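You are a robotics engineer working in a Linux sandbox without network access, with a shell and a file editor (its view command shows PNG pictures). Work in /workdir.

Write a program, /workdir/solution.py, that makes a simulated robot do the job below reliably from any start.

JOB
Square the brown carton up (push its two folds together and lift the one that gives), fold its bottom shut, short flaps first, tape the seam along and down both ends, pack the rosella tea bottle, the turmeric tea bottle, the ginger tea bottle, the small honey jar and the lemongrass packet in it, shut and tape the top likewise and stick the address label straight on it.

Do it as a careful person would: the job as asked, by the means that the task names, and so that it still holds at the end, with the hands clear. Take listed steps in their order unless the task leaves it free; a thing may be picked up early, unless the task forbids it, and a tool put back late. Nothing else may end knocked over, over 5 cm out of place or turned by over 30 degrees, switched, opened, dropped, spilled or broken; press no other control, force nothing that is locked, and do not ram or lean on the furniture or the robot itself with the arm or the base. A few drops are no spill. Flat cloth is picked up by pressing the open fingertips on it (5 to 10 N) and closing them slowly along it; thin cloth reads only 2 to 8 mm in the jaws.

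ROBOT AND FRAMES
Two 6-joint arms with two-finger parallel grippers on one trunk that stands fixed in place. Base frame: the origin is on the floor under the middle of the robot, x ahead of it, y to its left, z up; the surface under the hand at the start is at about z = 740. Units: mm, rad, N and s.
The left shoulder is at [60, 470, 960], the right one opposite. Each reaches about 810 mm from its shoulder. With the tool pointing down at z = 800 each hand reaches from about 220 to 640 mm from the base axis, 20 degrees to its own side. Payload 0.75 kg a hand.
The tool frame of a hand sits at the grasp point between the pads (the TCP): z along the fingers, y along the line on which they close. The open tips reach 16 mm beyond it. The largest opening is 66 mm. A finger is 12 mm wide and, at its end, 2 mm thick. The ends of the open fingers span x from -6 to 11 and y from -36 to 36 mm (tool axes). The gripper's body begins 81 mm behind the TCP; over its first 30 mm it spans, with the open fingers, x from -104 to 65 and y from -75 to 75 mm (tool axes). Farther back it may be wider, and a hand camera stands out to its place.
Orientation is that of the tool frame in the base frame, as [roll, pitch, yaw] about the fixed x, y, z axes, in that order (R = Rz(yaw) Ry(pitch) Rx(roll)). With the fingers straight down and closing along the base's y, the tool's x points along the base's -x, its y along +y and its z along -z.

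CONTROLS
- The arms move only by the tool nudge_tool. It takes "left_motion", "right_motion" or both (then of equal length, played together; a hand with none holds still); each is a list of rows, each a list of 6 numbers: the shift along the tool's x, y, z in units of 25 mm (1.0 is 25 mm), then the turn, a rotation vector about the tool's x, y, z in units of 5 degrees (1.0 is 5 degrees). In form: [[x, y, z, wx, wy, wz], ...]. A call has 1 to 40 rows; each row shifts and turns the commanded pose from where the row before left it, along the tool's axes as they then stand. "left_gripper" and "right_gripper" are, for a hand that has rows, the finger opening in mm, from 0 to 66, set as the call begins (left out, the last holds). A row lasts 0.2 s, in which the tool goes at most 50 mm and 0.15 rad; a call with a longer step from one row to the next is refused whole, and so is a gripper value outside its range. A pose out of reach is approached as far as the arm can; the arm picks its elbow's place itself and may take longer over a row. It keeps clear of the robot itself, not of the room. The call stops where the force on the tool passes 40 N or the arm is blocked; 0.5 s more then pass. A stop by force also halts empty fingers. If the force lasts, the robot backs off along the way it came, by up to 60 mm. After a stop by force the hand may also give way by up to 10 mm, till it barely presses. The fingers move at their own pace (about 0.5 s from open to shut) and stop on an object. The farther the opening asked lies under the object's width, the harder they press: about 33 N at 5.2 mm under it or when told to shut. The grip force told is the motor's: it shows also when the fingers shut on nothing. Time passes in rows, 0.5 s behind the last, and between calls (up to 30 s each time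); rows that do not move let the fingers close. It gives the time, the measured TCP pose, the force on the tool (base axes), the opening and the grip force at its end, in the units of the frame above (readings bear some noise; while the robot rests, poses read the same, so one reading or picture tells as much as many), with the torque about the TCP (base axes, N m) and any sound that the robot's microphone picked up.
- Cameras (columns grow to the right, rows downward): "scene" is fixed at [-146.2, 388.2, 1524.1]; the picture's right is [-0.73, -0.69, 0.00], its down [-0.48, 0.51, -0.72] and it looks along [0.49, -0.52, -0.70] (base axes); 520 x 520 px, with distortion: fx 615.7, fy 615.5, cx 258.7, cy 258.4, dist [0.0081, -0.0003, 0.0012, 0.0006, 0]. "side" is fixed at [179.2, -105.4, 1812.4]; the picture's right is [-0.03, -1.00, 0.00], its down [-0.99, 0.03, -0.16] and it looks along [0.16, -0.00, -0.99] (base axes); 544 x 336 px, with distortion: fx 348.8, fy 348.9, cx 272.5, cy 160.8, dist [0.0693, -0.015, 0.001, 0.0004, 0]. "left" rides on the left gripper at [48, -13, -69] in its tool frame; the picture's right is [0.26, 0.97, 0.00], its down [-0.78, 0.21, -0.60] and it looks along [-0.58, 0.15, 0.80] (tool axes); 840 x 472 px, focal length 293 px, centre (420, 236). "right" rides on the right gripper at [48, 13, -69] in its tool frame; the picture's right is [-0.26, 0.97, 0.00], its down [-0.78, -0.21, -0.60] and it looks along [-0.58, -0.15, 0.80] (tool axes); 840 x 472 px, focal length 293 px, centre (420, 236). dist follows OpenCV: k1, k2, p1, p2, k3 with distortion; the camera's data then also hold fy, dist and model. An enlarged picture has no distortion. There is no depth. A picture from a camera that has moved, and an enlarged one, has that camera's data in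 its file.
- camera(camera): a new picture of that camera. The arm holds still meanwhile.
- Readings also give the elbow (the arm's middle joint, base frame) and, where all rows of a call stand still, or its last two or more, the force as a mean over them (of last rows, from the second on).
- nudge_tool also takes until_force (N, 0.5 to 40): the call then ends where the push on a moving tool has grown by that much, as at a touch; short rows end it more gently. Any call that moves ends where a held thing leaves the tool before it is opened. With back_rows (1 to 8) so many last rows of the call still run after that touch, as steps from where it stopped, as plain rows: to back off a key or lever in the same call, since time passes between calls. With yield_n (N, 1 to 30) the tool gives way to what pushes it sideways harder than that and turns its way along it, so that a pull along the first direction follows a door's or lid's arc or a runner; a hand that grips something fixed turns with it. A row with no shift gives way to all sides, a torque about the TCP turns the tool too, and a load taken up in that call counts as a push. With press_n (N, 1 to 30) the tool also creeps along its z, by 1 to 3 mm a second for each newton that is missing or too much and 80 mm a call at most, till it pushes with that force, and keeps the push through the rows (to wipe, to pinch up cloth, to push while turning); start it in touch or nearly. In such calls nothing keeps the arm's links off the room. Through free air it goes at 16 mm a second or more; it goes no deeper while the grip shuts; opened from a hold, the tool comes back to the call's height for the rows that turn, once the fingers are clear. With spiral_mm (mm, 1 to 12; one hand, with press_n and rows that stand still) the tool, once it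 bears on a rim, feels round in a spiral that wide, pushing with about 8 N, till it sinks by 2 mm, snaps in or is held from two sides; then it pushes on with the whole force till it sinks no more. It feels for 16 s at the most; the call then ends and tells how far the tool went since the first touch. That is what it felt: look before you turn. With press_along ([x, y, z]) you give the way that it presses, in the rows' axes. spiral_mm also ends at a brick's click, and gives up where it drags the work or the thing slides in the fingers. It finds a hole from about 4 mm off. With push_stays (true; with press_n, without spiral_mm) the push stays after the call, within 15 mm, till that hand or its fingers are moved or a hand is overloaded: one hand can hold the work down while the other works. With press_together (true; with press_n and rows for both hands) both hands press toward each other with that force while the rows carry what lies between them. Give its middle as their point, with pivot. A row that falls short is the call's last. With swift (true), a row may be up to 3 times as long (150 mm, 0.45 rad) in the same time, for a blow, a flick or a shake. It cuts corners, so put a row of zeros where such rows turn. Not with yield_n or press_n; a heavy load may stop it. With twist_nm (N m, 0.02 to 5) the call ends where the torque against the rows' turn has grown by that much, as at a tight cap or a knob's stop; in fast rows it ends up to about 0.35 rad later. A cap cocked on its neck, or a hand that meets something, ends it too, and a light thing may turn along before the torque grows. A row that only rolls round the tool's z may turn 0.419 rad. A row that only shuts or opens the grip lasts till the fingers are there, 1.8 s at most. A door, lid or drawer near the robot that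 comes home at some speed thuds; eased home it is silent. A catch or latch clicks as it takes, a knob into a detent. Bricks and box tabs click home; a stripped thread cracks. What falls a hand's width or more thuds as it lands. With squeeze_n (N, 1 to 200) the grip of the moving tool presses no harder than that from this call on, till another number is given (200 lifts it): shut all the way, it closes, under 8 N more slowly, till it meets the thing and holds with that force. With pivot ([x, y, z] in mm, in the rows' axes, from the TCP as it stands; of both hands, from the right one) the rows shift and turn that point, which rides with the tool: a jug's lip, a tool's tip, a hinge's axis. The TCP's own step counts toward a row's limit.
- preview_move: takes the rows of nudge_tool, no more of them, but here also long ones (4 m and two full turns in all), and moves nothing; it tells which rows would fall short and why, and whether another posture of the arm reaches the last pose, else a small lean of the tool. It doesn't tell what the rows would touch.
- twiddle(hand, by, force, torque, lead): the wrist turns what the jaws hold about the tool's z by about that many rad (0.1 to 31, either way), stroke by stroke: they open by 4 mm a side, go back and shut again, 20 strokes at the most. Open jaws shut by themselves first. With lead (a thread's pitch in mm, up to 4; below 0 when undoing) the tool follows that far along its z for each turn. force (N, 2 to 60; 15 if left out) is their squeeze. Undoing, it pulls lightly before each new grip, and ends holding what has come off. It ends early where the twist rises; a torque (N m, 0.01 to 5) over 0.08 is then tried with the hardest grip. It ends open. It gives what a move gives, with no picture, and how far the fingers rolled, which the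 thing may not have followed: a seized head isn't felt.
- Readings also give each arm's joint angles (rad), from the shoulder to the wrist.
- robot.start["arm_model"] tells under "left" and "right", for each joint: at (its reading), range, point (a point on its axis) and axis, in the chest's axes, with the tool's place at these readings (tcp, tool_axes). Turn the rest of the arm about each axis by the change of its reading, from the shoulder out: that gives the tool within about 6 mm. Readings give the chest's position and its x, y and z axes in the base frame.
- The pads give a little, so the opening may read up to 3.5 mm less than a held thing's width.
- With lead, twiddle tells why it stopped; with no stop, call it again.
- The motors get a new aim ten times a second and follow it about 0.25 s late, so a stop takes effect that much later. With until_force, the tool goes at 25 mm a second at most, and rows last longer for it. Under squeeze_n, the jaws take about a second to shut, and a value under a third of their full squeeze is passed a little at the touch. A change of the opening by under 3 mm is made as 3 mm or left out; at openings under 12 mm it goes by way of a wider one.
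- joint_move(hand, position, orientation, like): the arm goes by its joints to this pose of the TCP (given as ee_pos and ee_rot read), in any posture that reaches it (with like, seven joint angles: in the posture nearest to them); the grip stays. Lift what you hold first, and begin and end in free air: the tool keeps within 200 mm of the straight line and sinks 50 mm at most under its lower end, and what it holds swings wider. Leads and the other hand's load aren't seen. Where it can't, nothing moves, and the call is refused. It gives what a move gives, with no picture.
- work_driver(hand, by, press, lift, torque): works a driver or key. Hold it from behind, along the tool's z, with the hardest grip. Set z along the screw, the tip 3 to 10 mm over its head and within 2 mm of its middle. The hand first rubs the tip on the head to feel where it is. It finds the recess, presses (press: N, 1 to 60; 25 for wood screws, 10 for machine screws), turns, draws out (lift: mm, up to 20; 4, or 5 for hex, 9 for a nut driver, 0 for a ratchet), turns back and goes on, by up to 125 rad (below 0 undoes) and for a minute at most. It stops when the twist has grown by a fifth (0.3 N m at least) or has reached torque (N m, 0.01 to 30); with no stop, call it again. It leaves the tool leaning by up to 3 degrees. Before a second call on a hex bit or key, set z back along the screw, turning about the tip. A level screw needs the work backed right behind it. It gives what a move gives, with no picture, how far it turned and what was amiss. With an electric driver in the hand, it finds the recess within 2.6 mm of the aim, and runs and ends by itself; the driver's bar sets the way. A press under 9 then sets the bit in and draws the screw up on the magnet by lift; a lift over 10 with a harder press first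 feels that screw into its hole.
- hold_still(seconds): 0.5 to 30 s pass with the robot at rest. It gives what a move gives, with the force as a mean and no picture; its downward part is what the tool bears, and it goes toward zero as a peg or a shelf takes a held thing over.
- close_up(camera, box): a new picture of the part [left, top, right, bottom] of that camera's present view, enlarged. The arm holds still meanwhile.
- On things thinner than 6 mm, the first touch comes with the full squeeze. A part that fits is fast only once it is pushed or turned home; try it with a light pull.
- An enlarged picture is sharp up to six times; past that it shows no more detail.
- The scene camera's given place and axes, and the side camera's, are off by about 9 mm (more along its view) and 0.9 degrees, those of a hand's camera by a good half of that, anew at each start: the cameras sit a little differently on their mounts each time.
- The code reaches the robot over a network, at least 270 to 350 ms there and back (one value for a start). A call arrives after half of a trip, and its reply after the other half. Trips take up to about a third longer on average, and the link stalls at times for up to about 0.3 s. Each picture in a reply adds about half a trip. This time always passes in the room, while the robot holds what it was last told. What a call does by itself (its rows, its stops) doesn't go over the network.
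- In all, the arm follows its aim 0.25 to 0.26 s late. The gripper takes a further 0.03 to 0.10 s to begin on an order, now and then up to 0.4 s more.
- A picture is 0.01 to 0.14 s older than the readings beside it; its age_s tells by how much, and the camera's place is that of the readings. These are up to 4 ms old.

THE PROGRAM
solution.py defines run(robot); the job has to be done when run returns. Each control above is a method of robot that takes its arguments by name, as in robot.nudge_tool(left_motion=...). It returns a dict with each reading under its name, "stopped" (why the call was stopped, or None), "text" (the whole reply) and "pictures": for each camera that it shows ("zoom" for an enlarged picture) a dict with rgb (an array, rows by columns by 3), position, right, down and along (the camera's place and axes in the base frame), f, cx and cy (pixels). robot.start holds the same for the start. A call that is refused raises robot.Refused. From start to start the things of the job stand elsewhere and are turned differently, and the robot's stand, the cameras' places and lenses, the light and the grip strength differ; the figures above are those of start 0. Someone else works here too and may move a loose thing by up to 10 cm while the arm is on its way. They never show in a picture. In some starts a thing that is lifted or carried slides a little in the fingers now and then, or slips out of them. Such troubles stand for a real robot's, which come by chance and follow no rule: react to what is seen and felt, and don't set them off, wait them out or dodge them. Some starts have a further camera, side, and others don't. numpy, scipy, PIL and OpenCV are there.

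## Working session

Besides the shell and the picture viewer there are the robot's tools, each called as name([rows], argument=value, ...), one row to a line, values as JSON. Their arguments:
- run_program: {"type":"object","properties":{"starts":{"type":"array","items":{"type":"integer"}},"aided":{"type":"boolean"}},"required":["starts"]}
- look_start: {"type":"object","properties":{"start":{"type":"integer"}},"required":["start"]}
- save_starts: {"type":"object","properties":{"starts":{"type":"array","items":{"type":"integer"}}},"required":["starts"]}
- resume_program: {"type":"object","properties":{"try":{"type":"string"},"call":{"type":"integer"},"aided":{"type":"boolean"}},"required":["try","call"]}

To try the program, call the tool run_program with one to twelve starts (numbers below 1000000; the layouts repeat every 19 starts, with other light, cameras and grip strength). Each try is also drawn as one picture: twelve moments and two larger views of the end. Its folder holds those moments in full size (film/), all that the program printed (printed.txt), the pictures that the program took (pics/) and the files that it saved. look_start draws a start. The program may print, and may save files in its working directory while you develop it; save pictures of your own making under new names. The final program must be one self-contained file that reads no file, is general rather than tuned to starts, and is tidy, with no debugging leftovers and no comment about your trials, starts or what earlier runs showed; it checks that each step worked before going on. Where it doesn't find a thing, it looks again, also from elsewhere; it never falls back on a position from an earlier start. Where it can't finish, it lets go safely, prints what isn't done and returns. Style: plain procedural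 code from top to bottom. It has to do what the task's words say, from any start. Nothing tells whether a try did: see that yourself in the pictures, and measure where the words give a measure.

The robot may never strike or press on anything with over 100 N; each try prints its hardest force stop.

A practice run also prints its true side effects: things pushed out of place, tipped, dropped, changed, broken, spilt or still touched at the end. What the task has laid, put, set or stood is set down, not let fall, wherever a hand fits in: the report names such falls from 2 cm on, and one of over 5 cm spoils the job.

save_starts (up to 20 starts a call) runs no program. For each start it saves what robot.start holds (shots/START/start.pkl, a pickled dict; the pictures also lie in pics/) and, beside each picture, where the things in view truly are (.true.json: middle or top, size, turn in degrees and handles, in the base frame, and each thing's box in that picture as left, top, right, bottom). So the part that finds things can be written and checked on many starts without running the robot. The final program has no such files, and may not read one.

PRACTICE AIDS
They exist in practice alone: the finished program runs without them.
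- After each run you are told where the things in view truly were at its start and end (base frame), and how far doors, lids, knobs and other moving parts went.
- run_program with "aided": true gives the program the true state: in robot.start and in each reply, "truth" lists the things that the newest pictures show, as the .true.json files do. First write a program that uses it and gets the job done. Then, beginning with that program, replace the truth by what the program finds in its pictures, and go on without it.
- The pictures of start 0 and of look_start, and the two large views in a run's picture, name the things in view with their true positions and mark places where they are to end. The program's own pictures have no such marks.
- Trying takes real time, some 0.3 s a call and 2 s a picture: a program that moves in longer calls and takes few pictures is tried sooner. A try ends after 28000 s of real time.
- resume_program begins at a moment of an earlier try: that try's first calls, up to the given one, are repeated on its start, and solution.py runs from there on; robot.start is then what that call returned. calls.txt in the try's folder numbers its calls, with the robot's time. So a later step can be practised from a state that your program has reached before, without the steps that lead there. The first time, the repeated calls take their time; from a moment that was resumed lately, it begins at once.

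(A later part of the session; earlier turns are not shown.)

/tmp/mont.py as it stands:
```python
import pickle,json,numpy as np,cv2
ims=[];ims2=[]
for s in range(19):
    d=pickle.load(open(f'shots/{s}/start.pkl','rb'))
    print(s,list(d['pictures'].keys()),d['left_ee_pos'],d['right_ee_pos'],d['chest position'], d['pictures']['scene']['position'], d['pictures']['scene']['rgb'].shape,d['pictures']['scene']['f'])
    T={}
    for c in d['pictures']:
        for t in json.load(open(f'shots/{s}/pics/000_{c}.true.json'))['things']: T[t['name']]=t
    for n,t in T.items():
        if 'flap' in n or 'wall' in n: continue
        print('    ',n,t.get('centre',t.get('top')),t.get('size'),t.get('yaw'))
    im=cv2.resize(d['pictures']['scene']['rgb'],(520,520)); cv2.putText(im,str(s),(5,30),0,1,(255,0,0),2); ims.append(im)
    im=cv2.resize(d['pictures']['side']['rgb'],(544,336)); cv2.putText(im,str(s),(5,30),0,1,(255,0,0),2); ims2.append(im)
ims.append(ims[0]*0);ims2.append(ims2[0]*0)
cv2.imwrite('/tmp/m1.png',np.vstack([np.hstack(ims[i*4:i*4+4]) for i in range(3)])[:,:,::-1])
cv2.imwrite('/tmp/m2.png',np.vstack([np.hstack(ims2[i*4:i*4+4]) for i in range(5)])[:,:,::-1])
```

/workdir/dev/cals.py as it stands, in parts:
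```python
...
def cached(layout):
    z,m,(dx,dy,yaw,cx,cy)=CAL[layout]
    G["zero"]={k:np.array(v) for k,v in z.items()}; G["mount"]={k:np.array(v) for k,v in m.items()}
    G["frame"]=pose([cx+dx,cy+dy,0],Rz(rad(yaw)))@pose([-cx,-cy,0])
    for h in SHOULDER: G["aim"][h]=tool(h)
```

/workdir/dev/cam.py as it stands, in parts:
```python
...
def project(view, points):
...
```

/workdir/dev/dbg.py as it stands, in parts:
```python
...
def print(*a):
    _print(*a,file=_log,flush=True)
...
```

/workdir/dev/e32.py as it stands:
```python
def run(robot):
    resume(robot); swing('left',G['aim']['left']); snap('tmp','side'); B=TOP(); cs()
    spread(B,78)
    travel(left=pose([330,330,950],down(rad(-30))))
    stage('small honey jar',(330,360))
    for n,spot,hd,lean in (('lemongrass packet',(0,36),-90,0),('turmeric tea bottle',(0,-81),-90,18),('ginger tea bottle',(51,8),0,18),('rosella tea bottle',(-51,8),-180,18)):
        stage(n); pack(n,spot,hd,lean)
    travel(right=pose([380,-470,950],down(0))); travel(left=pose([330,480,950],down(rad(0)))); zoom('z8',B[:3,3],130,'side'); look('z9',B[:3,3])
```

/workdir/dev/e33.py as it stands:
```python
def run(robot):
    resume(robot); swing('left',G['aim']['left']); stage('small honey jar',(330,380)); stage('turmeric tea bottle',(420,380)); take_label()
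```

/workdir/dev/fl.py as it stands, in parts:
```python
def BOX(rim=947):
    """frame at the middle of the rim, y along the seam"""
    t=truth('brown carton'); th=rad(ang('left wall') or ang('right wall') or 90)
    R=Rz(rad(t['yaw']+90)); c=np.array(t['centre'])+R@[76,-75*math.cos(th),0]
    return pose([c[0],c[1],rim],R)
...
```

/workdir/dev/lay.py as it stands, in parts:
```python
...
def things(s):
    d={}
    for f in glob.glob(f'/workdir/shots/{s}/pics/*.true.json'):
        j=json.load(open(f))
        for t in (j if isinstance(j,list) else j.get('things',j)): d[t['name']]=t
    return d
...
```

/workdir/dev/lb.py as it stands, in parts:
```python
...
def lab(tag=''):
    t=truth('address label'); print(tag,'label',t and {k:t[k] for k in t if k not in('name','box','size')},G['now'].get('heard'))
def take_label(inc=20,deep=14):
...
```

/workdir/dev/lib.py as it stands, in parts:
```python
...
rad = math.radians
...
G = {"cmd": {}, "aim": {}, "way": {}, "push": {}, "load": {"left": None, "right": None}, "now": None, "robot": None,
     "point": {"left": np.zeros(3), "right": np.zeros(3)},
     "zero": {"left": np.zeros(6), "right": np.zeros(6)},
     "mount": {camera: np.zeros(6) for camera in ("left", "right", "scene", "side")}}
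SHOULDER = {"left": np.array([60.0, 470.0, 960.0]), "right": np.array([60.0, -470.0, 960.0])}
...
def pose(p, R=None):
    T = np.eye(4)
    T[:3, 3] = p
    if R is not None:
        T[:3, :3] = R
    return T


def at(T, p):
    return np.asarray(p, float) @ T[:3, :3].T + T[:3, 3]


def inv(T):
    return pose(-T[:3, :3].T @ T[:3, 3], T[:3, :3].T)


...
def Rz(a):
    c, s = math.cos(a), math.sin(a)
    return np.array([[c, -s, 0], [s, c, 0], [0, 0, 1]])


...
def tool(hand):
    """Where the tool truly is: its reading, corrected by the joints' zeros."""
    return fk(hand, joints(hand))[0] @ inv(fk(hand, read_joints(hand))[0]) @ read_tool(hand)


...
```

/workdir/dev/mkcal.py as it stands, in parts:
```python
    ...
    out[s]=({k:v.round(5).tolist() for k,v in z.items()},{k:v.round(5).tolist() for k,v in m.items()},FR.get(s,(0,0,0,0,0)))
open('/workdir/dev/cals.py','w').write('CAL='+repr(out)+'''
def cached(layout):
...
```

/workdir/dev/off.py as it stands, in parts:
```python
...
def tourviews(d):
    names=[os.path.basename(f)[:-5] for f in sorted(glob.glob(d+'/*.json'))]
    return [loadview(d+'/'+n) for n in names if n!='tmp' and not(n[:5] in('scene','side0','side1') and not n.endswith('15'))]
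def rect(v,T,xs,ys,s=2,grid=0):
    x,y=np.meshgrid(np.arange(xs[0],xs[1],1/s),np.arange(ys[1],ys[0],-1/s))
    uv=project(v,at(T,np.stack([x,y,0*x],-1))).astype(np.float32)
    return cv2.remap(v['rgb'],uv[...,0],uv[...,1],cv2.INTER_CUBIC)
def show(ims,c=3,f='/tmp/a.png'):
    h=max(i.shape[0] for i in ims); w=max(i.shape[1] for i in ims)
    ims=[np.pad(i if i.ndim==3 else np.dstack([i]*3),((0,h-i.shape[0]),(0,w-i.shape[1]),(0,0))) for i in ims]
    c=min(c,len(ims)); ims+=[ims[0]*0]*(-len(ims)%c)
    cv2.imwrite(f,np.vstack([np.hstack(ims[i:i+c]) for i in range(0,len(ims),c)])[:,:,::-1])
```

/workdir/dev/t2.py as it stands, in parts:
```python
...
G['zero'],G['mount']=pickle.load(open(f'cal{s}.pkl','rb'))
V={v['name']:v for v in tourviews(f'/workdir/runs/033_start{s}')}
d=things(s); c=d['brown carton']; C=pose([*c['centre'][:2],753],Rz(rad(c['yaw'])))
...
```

```bash
cd /workdir/dev; ./log | cut -c1-200; ./mont.py -c 3 -w 480 'b*'
```

```text
## /workdir/runs/064_start14
[336.3 -124. 947.] [0.5 0.8 0.]
over t=483 |l [287 -137 1032] e=[-0.9 0.7 -1.3] F=[-2 11 -1] g=0 |r [321 -500 877] e=[-1. -0.3 1.7] F=[1 -1 -4] g=60
 [-37.1 -14.4 54.] -0.1 37 [969.0, 1032.0] {}
60 t=486 |l [286 -137 1014] e=[-1.2 -0.2 -1.5] F=[0 0 3] g=0 |r [321 -500 877] e=[-1. -0.3 1.7] F=[0 0 -4] g=60
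 [-38.2 -12.7 35.] -0.1 37 [951.0, 1014.0] {}
45 t=488 |l [278 -133 1003] e=[-1.3 -1.5 2.4] F=[1 -13 -2] g=0 |r [321 -500 877] e=[-1. -0.3 1.7] F=[1 0 -4] g=60
 [-39.2 -7.4 29.] -0.1 31 [949.0, 1003.0] {}
30 t=490 |l [274 -128 984] e=[0.1 0.3 -1.3] F=[0 -2 3] g=0 |r [321 -500 877] e=[-1. -0.3 1.7] F=[2 -1 -4] g=60
 [-36.7 -5.7 19.] -0.1 19 [949.0, 984.0] {}
18 t=492 |l [271 -127 972] e=[-0.8 -0.5 -0.9] F=[0 -2 3] g=0 |r [321 -500 877] e=[-1. -0.3 1.7] F=[1 0 -4] g=60
 [-38.3 -3.2 13.] -0.1 11 [949.0, 972.0] {}
10 t=493 |l [270 -126 964] e=[-0.6 0.3 -1.1] F=[0 -2 3] g=0 |r [321 -500 877] e=[-1. -0.3 1.7] F=[0 0 -4] g=60
 [-37.5 -2.7 9.] -0.1 2 [949.0, 964.0] {}
press -38 t=510 |l [270 -126 963] e=[-0.7 0.4 -1.9] F=[0 -1 2] g=0 |r [353 -176 967] e=[0. -0.7 1.9] F=[3 0 15] g=44
 [-37.5 -2.7 9.] -0.1 0 [949.0, 964.0] {}
press 0 t=516 |l [270 -126 963] e=[-0.8 0.3 -1.9] F=[0 -1 4] g=0 |r [320 -155 967] e=[-0.4 0.1 2.2] F=[3 0 18] g=44
 [-38. -1.8 9.] -0.1 0 [949.0, 964.0] {}
open t=518 |l [270 -126 964] e=[-0.3 0.3 -1.6] F=[0 -1 3] g=12 |r [320 -155 967] e=[-0.2 0.1 1.9] F=[3 0 18] g=44
 [-37.2 -1.3 6.] -0.1 0 [949.0, 958.0] {}
back 10 t=520 |l [262 -121 967] e=[-0.5 0.2 0.1] F=[1 -13 -3] g=12 |r [320 -155 967] e=[-0.2 0.2 1.9] F=[3 1 18] g=44
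 [-37.2 -1.3 6.] -0.1 0 [949.0, 958.0] {}
back 20 t=522 |l [253 -115 968] e=[-0.3 0.1 0.5] F=[3 -13 -3] g=12 |r [320 -155 967] e=[-0.2 0.2 1.9] F=[3 1 18] g=44
 [-37.2 -1.3 4.] -0.1 0 [949.0, 953.0] {}
back 35 t=524 |l [241 -108 968] e=[-0.5 -0.5 0.5] F=[0 -11 -3] g=12 |r [320 -155 967] e=[-0.2 0.2 1.9] F=[3 0 18] g=44
 [-37.2 -1.3 3.] -0.1 0 [949.0, 952.0] {}
back 60 t=526 |l [219 -95 968] e=[-0.8 -0.5 0.9] F=[0 -10 -2] g=12 |r [320 -155 967] e=[-0.2 0.2 1.9] F=[3 0 17] g=44
 [-37.2 -1.3 3.] -0.1 0 [949.0, 952.0] {}
press 38 t=534 |l [201 -34 1037] e=[1.6 0.3 -0.1] F=[0 -9 -1] g=12 |r [289 -135 967] e=[0.7 0.6 2.1] F=[3 2 19] g=44
 [-36.3 -0.8 2.] -0.1 0 [949.0, 949.0] {}
end t=546 |l [330 479 950] e=[0.4 -0.7 0.5] F=[7 0 0] g=12 |r [287 -286 1039] e=[-0.8 -1.3 2.2] F=[5 2 -1] g=44
 [-37.8 -0.5 2.] -0.1 0 [949.0, 949.0] {}
['/workdir/runs/064_start14'] 6
```

View /tmp/a.png

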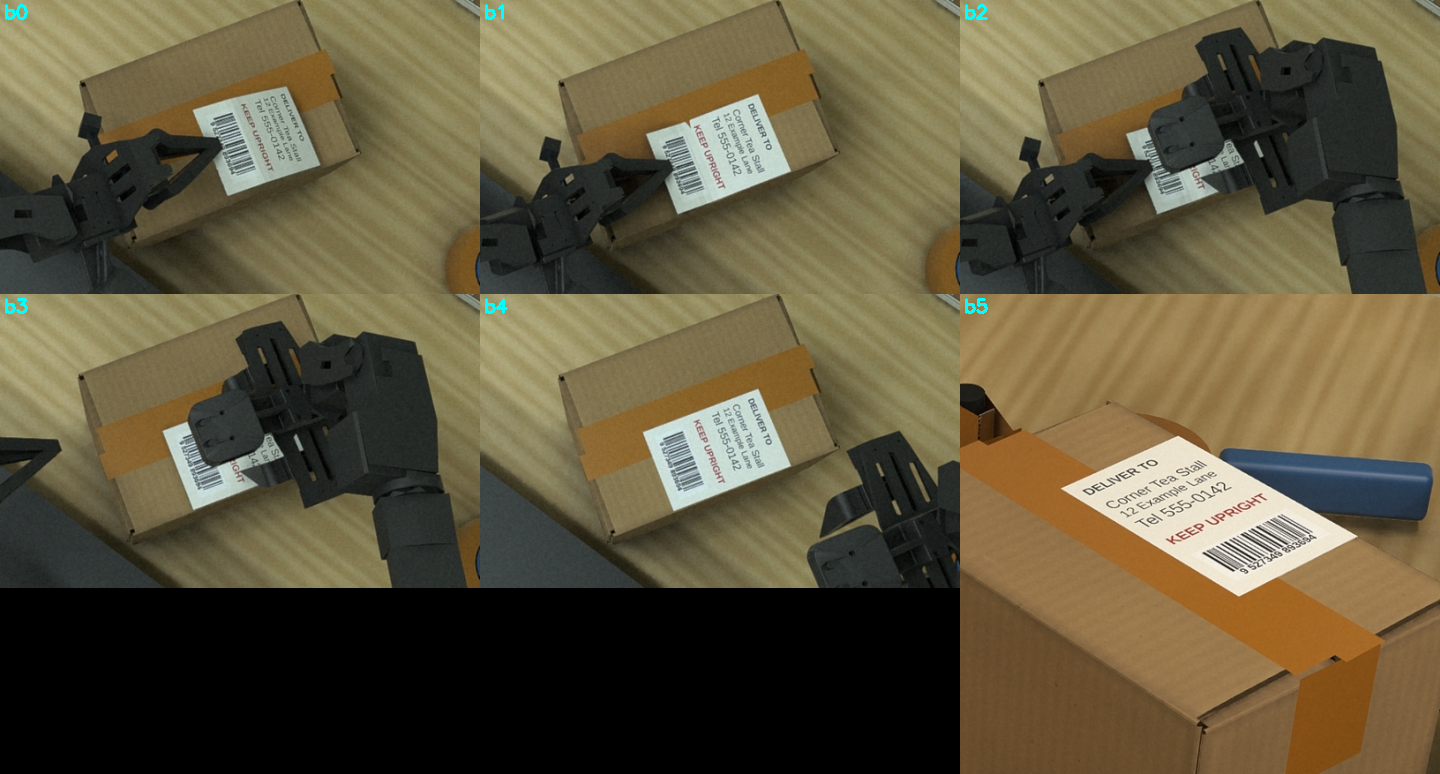

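```bash
cd /workdir/dev
cat e27.py | head -20; cat > /tmp/t.py <<'E'
exec(open('/workdir/dev/off.py').read()); exec(open('/workdir/dev/cals.py').read().replace('    for h in SHOULDER: G["aim"][h]=tool(h)',''))
out=[]
for s in (19,14,10,5):
    cached(s%19); vs=tourviews(f'/workdir/runs/033_start{s}'); T=pose([0,0,745],Rz(rad(-90)))
    st=[]
    for v in vs:
        im=rect(v,T,(-560,800),(150,800),0.57).astype(np.float32); im[im.max(-1)<60]=np.nan; st.append(im)
    st=np.array(st); m=np.nan_to_num(np.nanmedian(st,0)).astype(np.uint8); n=(~np.isnan(st[...,0])).sum(0)
    out.append(m)
    if s==14: cov=cv2.applyColorMap(np.clip(n*10,0,255).astype(np.uint8),cv2.COLORMAP_JET)[:,:,::-1]
show(out+[cov],2)
E
python3 /tmp/t.py 2>/dev/null && echo ok
```

```text
def run(robot):
    resume(robot); snap('tmp','side'); B=BOX(); print(B[:3,3])
    G['D'][1,3]=-17; G['point']['right']=at(inv(G['D']),ROLLER)
    travel(right=gun_at(B,-170,-50,-5)); regauge()
    seam(B); inspect(B)
ok
```

View /tmp/a.png

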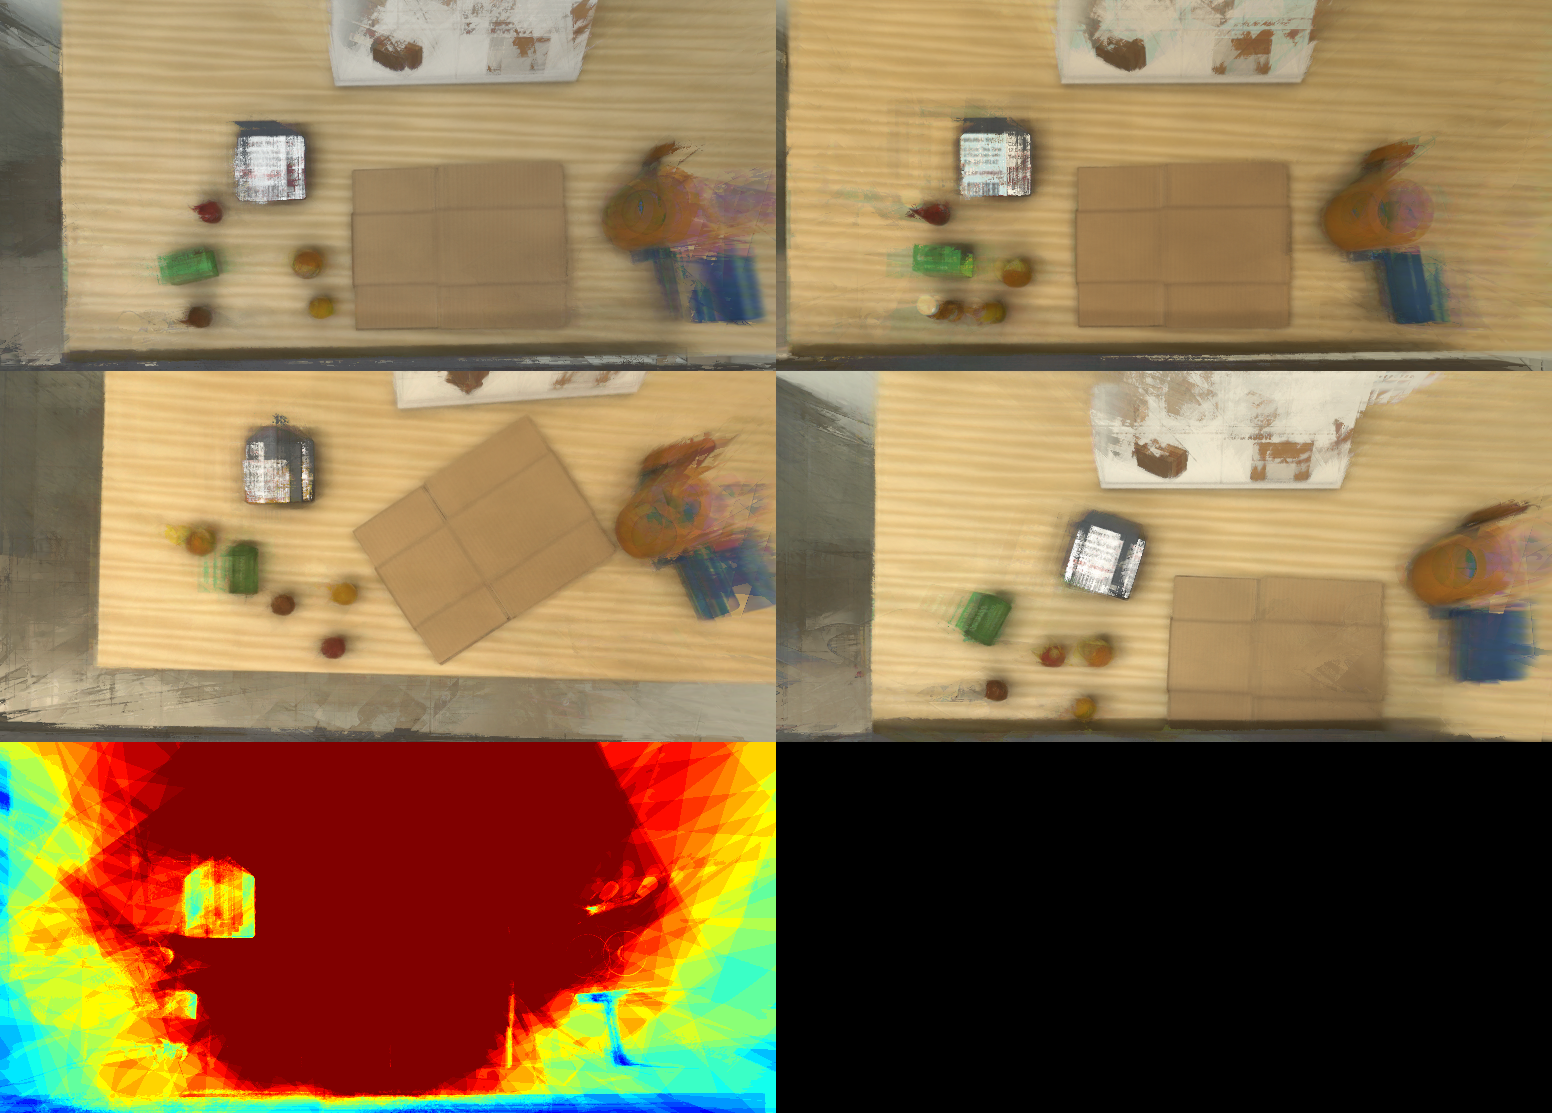

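```bash
cd /workdir/dev; cat > /tmp/t.py <<'E'
exec(open('/workdir/dev/off.py').read()); exec(open('/workdir/dev/cals.py').read().replace('    for h in SHOULDER: G["aim"][h]=tool(h)',''))
def lab(c): c=np.log(np.asarray(c,float)+4); return np.stack([c[...,1],c[...,1]-c[...,0],c[...,2]-c[...,1]],-1)
grid=np.stack(np.meshgrid(np.arange(280,700,12.),np.arange(-500,330,12.),[740.]),-1).reshape(-1,3)
def sample(v,P):
    u=project(v,P); H,W=v['rgb'].shape[:2]; ok=(u[:,0]>1)&(u[:,0]<W-2)&(u[:,1]>1)&(u[:,1]<H-2)&(at(inv(v['T']),P)[:,2]>30)
    c=v['rgb'][u[ok,1].round().astype(int),u[ok,0].round().astype(int)]; return c[c.max(1)>70]
for s in (19,14,10,5):
    cached(s%19); vs=tourviews(f'/workdir/runs/033_start{s}'); t=things(s%19); wood={}
    for c in('left','right','scene','side'):
        m=[np.median(lab(x),0) for x in (sample(v,grid) for v in vs if v['camera']==c) if len(x)>200]; wood[c]=np.median(m,0); print(s,c,wood[c],np.std(m,0))
    d=np.array([[a,b,0] for a in(-6,0,6) for b in(-6,0,6)],float); F=G['frame']
    C=t.get('brown carton')
    spots={'cap':np.array(t['rosella tea bottle']['centre'])+[0,0,56],'lid':np.array(t['small honey jar']['centre'])+[0,0,32],'packet':np.array(t['lemongrass packet']['centre'])+[0,0,30],'label':np.array(t['address label']['centre'])+[10,30,0],'card':at(pose(C['centre'],Rz(rad(C['yaw']))),[120,0,10])}
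    if s==14: K=pose([372,-471,769],Rz(rad(10))); spots.update(hub=at(K,[50,8,29]),roll=at(K,[36,52,25]),handle=at(K,[-90,-17,12]))
    for n,P in spots.items():
        m=np.array([np.median(lab(x),0)-wood[v['camera']] for v in vs for x in [sample(v,at(F,P+d))] if len(x)>6])
        print('   ',n,len(m),*np.percentile(m,[15,50,85],axis=0))
E
python3 /tmp/t.py
```

```text
19 left [ 5.04 -0.12 -0.3 ] [0.09 0.01 0.01]
19 right [ 4.98 -0.12 -0.31] [0.06 0.01 0.01]
19 scene [ 5.   -0.15 -0.33] [0.03 0.   0.  ]
19 side [ 5.06 -0.15 -0.31] [0.02 0.   0.  ]
    cap 25 [0.44 0.12 0.3 ] [0.49 0.15 0.32] [0.51 0.16 0.32]
    lid 36 [-0.24 -0.07 -0.8 ] [-0.09 -0.05 -0.71] [ 0.09 -0.02 -0.35]
    packet 24 [-0.06  0.37 -0.19] [ 0.03  0.48 -0.1 ] [0.2  0.57 0.03]
    label 31 [0.42 0.14 0.3 ] [0.47 0.15 0.3 ] [0.53 0.15 0.31]
    card 30 [-0.28 -0.06 -0.03] [-0.21 -0.05 -0.02] [-0.15 -0.05 -0.02]
14 left [ 4.99 -0.19 -0.43] [0.07 0.01 0.01]
14 right [ 4.92 -0.19 -0.43] [0.06 0.   0.01]
14 scene [ 4.79 -0.21 -0.43] [0.05 0.01 0.  ]
14 side [ 4.9  -0.06 -0.36] [0.02 0.   0.  ]
    cap 19 [0.54 0.17 0.36] [0.57 0.19 0.38] [0.62 0.19 0.4 ]
    lid 31 [-0.17 -0.07 -0.85] [ 0.01 -0.05 -0.76] [ 0.36  0.   -0.48]
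    packet 19 [ 0.04  0.45 -0.24] [ 0.09  0.53 -0.14] [ 0.16  0.61 -0.05]
    label 25 [0.52 0.16 0.33] [0.56 0.17 0.34] [0.61 0.19 0.36]
    card 39 [-0.21 -0.06 -0.02] [-0.15 -0.06 -0.01] [-0.09 -0.05 -0.01]
    hub 26 [-0.57  0.19  0.47] [-0.43  0.57  0.71] [-0.31  0.61  0.72]
    roll 24 [-0.43 -0.25 -0.45] [-0.29 -0.19 -0.2 ] [-0.2   0.1   0.32]
    handle 16 [-0.47  0.24  0.46] [-0.35  0.43  0.64] [-0.13  0.52  0.68]
10 left [ 5.11 -0.2  -0.41] [0.1  0.01 0.01]
10 right [ 5.09 -0.18 -0.42] [0.09 0.02 0.01]
10 scene [ 5.33 -0.15 -0.37] [0.09 0.02 0.01]
10 side [ 5.12 -0.19 -0.39] [0.08 0.01 0.02]
    cap 32 [0.34 0.16 0.37] [0.43 0.18 0.4 ] [0.46 0.19 0.41]
    lid 30 [-0.14 -0.06 -0.81] [-0.05 -0.05 -0.69] [ 0.13  0.02 -0.14]
    packet 27 [ 0.02  0.19 -0.1 ] [ 0.15  0.39 -0.02] [0.29 0.45 0.26]
    label 34 [-0.61  0.14  0.32] [-0.54  0.17  0.35] [-0.37  0.18  0.36]
    card 31 [-0.28 -0.05 -0.04] [-0.18 -0.04 -0.03] [-0.13 -0.04 -0.02]
5 left [ 5.16 -0.14 -0.35] [0.06 0.   0.01]
5 right [ 5.23 -0.15 -0.35] [0.06 0.01 0.01]
5 scene [ 5.19 -0.12 -0.35] [0.03 0.   0.  ]
5 side [ 5.25 -0.17 -0.37] [0.02 0.   0.  ]
    cap 29 [0.3  0.14 0.33] [0.33 0.14 0.35] [0.39 0.15 0.35]
    lid 38 [-0.3  -0.07 -0.83] [-0.17 -0.06 -0.71] [ 0.21  0.1  -0.08]
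    packet 27 [-0.1   0.35 -0.23] [-0.01  0.41 -0.05] [0.13 0.57 0.02]
    label 36 [0.3  0.14 0.32] [0.33 0.15 0.35] [0.36 0.15 0.35]
    card 21 [-0.38 -0.06 -0.04] [-0.25 -0.05 -0.03] [-0.15 -0.05 -0.01]
```

```bash
cd /workdir; ls; ls dev; wc -l dev/*.py | tail -80
```

```text
__pycache__
dev
pics
runs
shots
solution.py
start0
build.sh
cal.py
cal0.py
cal10.pkl
cal14.pkl
cal19.pkl
cal5.pkl
cals.py
cam.py
chk.py
common.py
dbg.py
dry.py
e1.py
e10.py
e11.py
e12.py
e13.py
e14.py
e15.py
e16.py
e17.py
e18.py
e19.py
e2.py
e20.py
e21.py
e22.py
e23.py
e24.py
e25.py
e26.py
e27.py
e28.py
e29.py
e3.py
e30.py
e31.py
e32.py
e33.py
e34.py
e4.py
e5.py
e6.py
e7.py
e8.py
e9.py
fit.py
fit2.py
fit3.py
fit4.py
fit5.py
fit6.py
fl.py
gun.py
ids.py
lay.py
lb.py
lib.py
lib_old.py
log
mkcal.py
mkid.py
mkres.py
mont.py
off.py
ov.py
pk.py
plat.py
rec.py
res.py
rv.py
sq.py
st.py
t1.py
t2.py
t3.py
t4.py
t5.py
t6.py
t7.py
t8.py
t9.py
tail.py
tn.py
tour.pkl
tour.py
up.py
vis0.py
    59 dev/cam.py
     8 dev/chk.py
    33 dev/common.py
    61 dev/dbg.py
    55 dev/dry.py
    25 dev/e1.py
    30 dev/e10.py
     7 dev/e11.py
    16 dev/e12.py
    26 dev/e13.py
    14 dev/e14.py
    26 dev/e15.py
    12 dev/e16.py
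    16 dev/e17.py
     7 dev/e18.py
    24 dev/e19.py
    30 dev/e2.py
    10 dev/e20.py
    24 dev/e21.py
    23 dev/e22.py
    11 dev/e23.py
     4 dev/e24.py
     6 dev/e25.py
    18 dev/e26.py
     5 dev/e27.py
    12 dev/e28.py
    14 dev/e29.py
    65 dev/e3.py
     3 dev/e30.py
    23 dev/e31.py
     8 dev/e32.py
     2 dev/e33.py
     2 dev/e34.py
    69 dev/e4.py
    64 dev/e5.py
    45 dev/e6.py
    77 dev/e7.py
    41 dev/e8.py
    28 dev/e9.py
    41 dev/fit.py
    20 dev/fit2.py
    22 dev/fit3.py
    18 dev/fit4.py
    13 dev/fit5.py
    16 dev/fit6.py
    47 dev/fl.py
   105 dev/gun.py
     3 dev/ids.py
    29 dev/lay.py
    35 dev/lb.py
   306 dev/lib.py
   287 dev/lib_old.py
    15 dev/mkcal.py
     6 dev/mkid.py
    17 dev/mkres.py
    25 dev/mont.py
    23 dev/off.py
    10 dev/ov.py
    54 dev/pk.py
    11 dev/plat.py
    20 dev/rec.py
     5 dev/res.py
    17 dev/rv.py
    24 dev/sq.py
    59 dev/st.py
    14 dev/t1.py
    15 dev/t2.py
    12 dev/t3.py
    12 dev/t4.py
    15 dev/t5.py
    18 dev/t6.py
    19 dev/t7.py
    15 dev/t8.py
    12 dev/t9.py
    10 dev/tail.py
    22 dev/tn.py
    48 dev/tour.py
    23 dev/up.py
    24 dev/vis0.py
  2628 total
```

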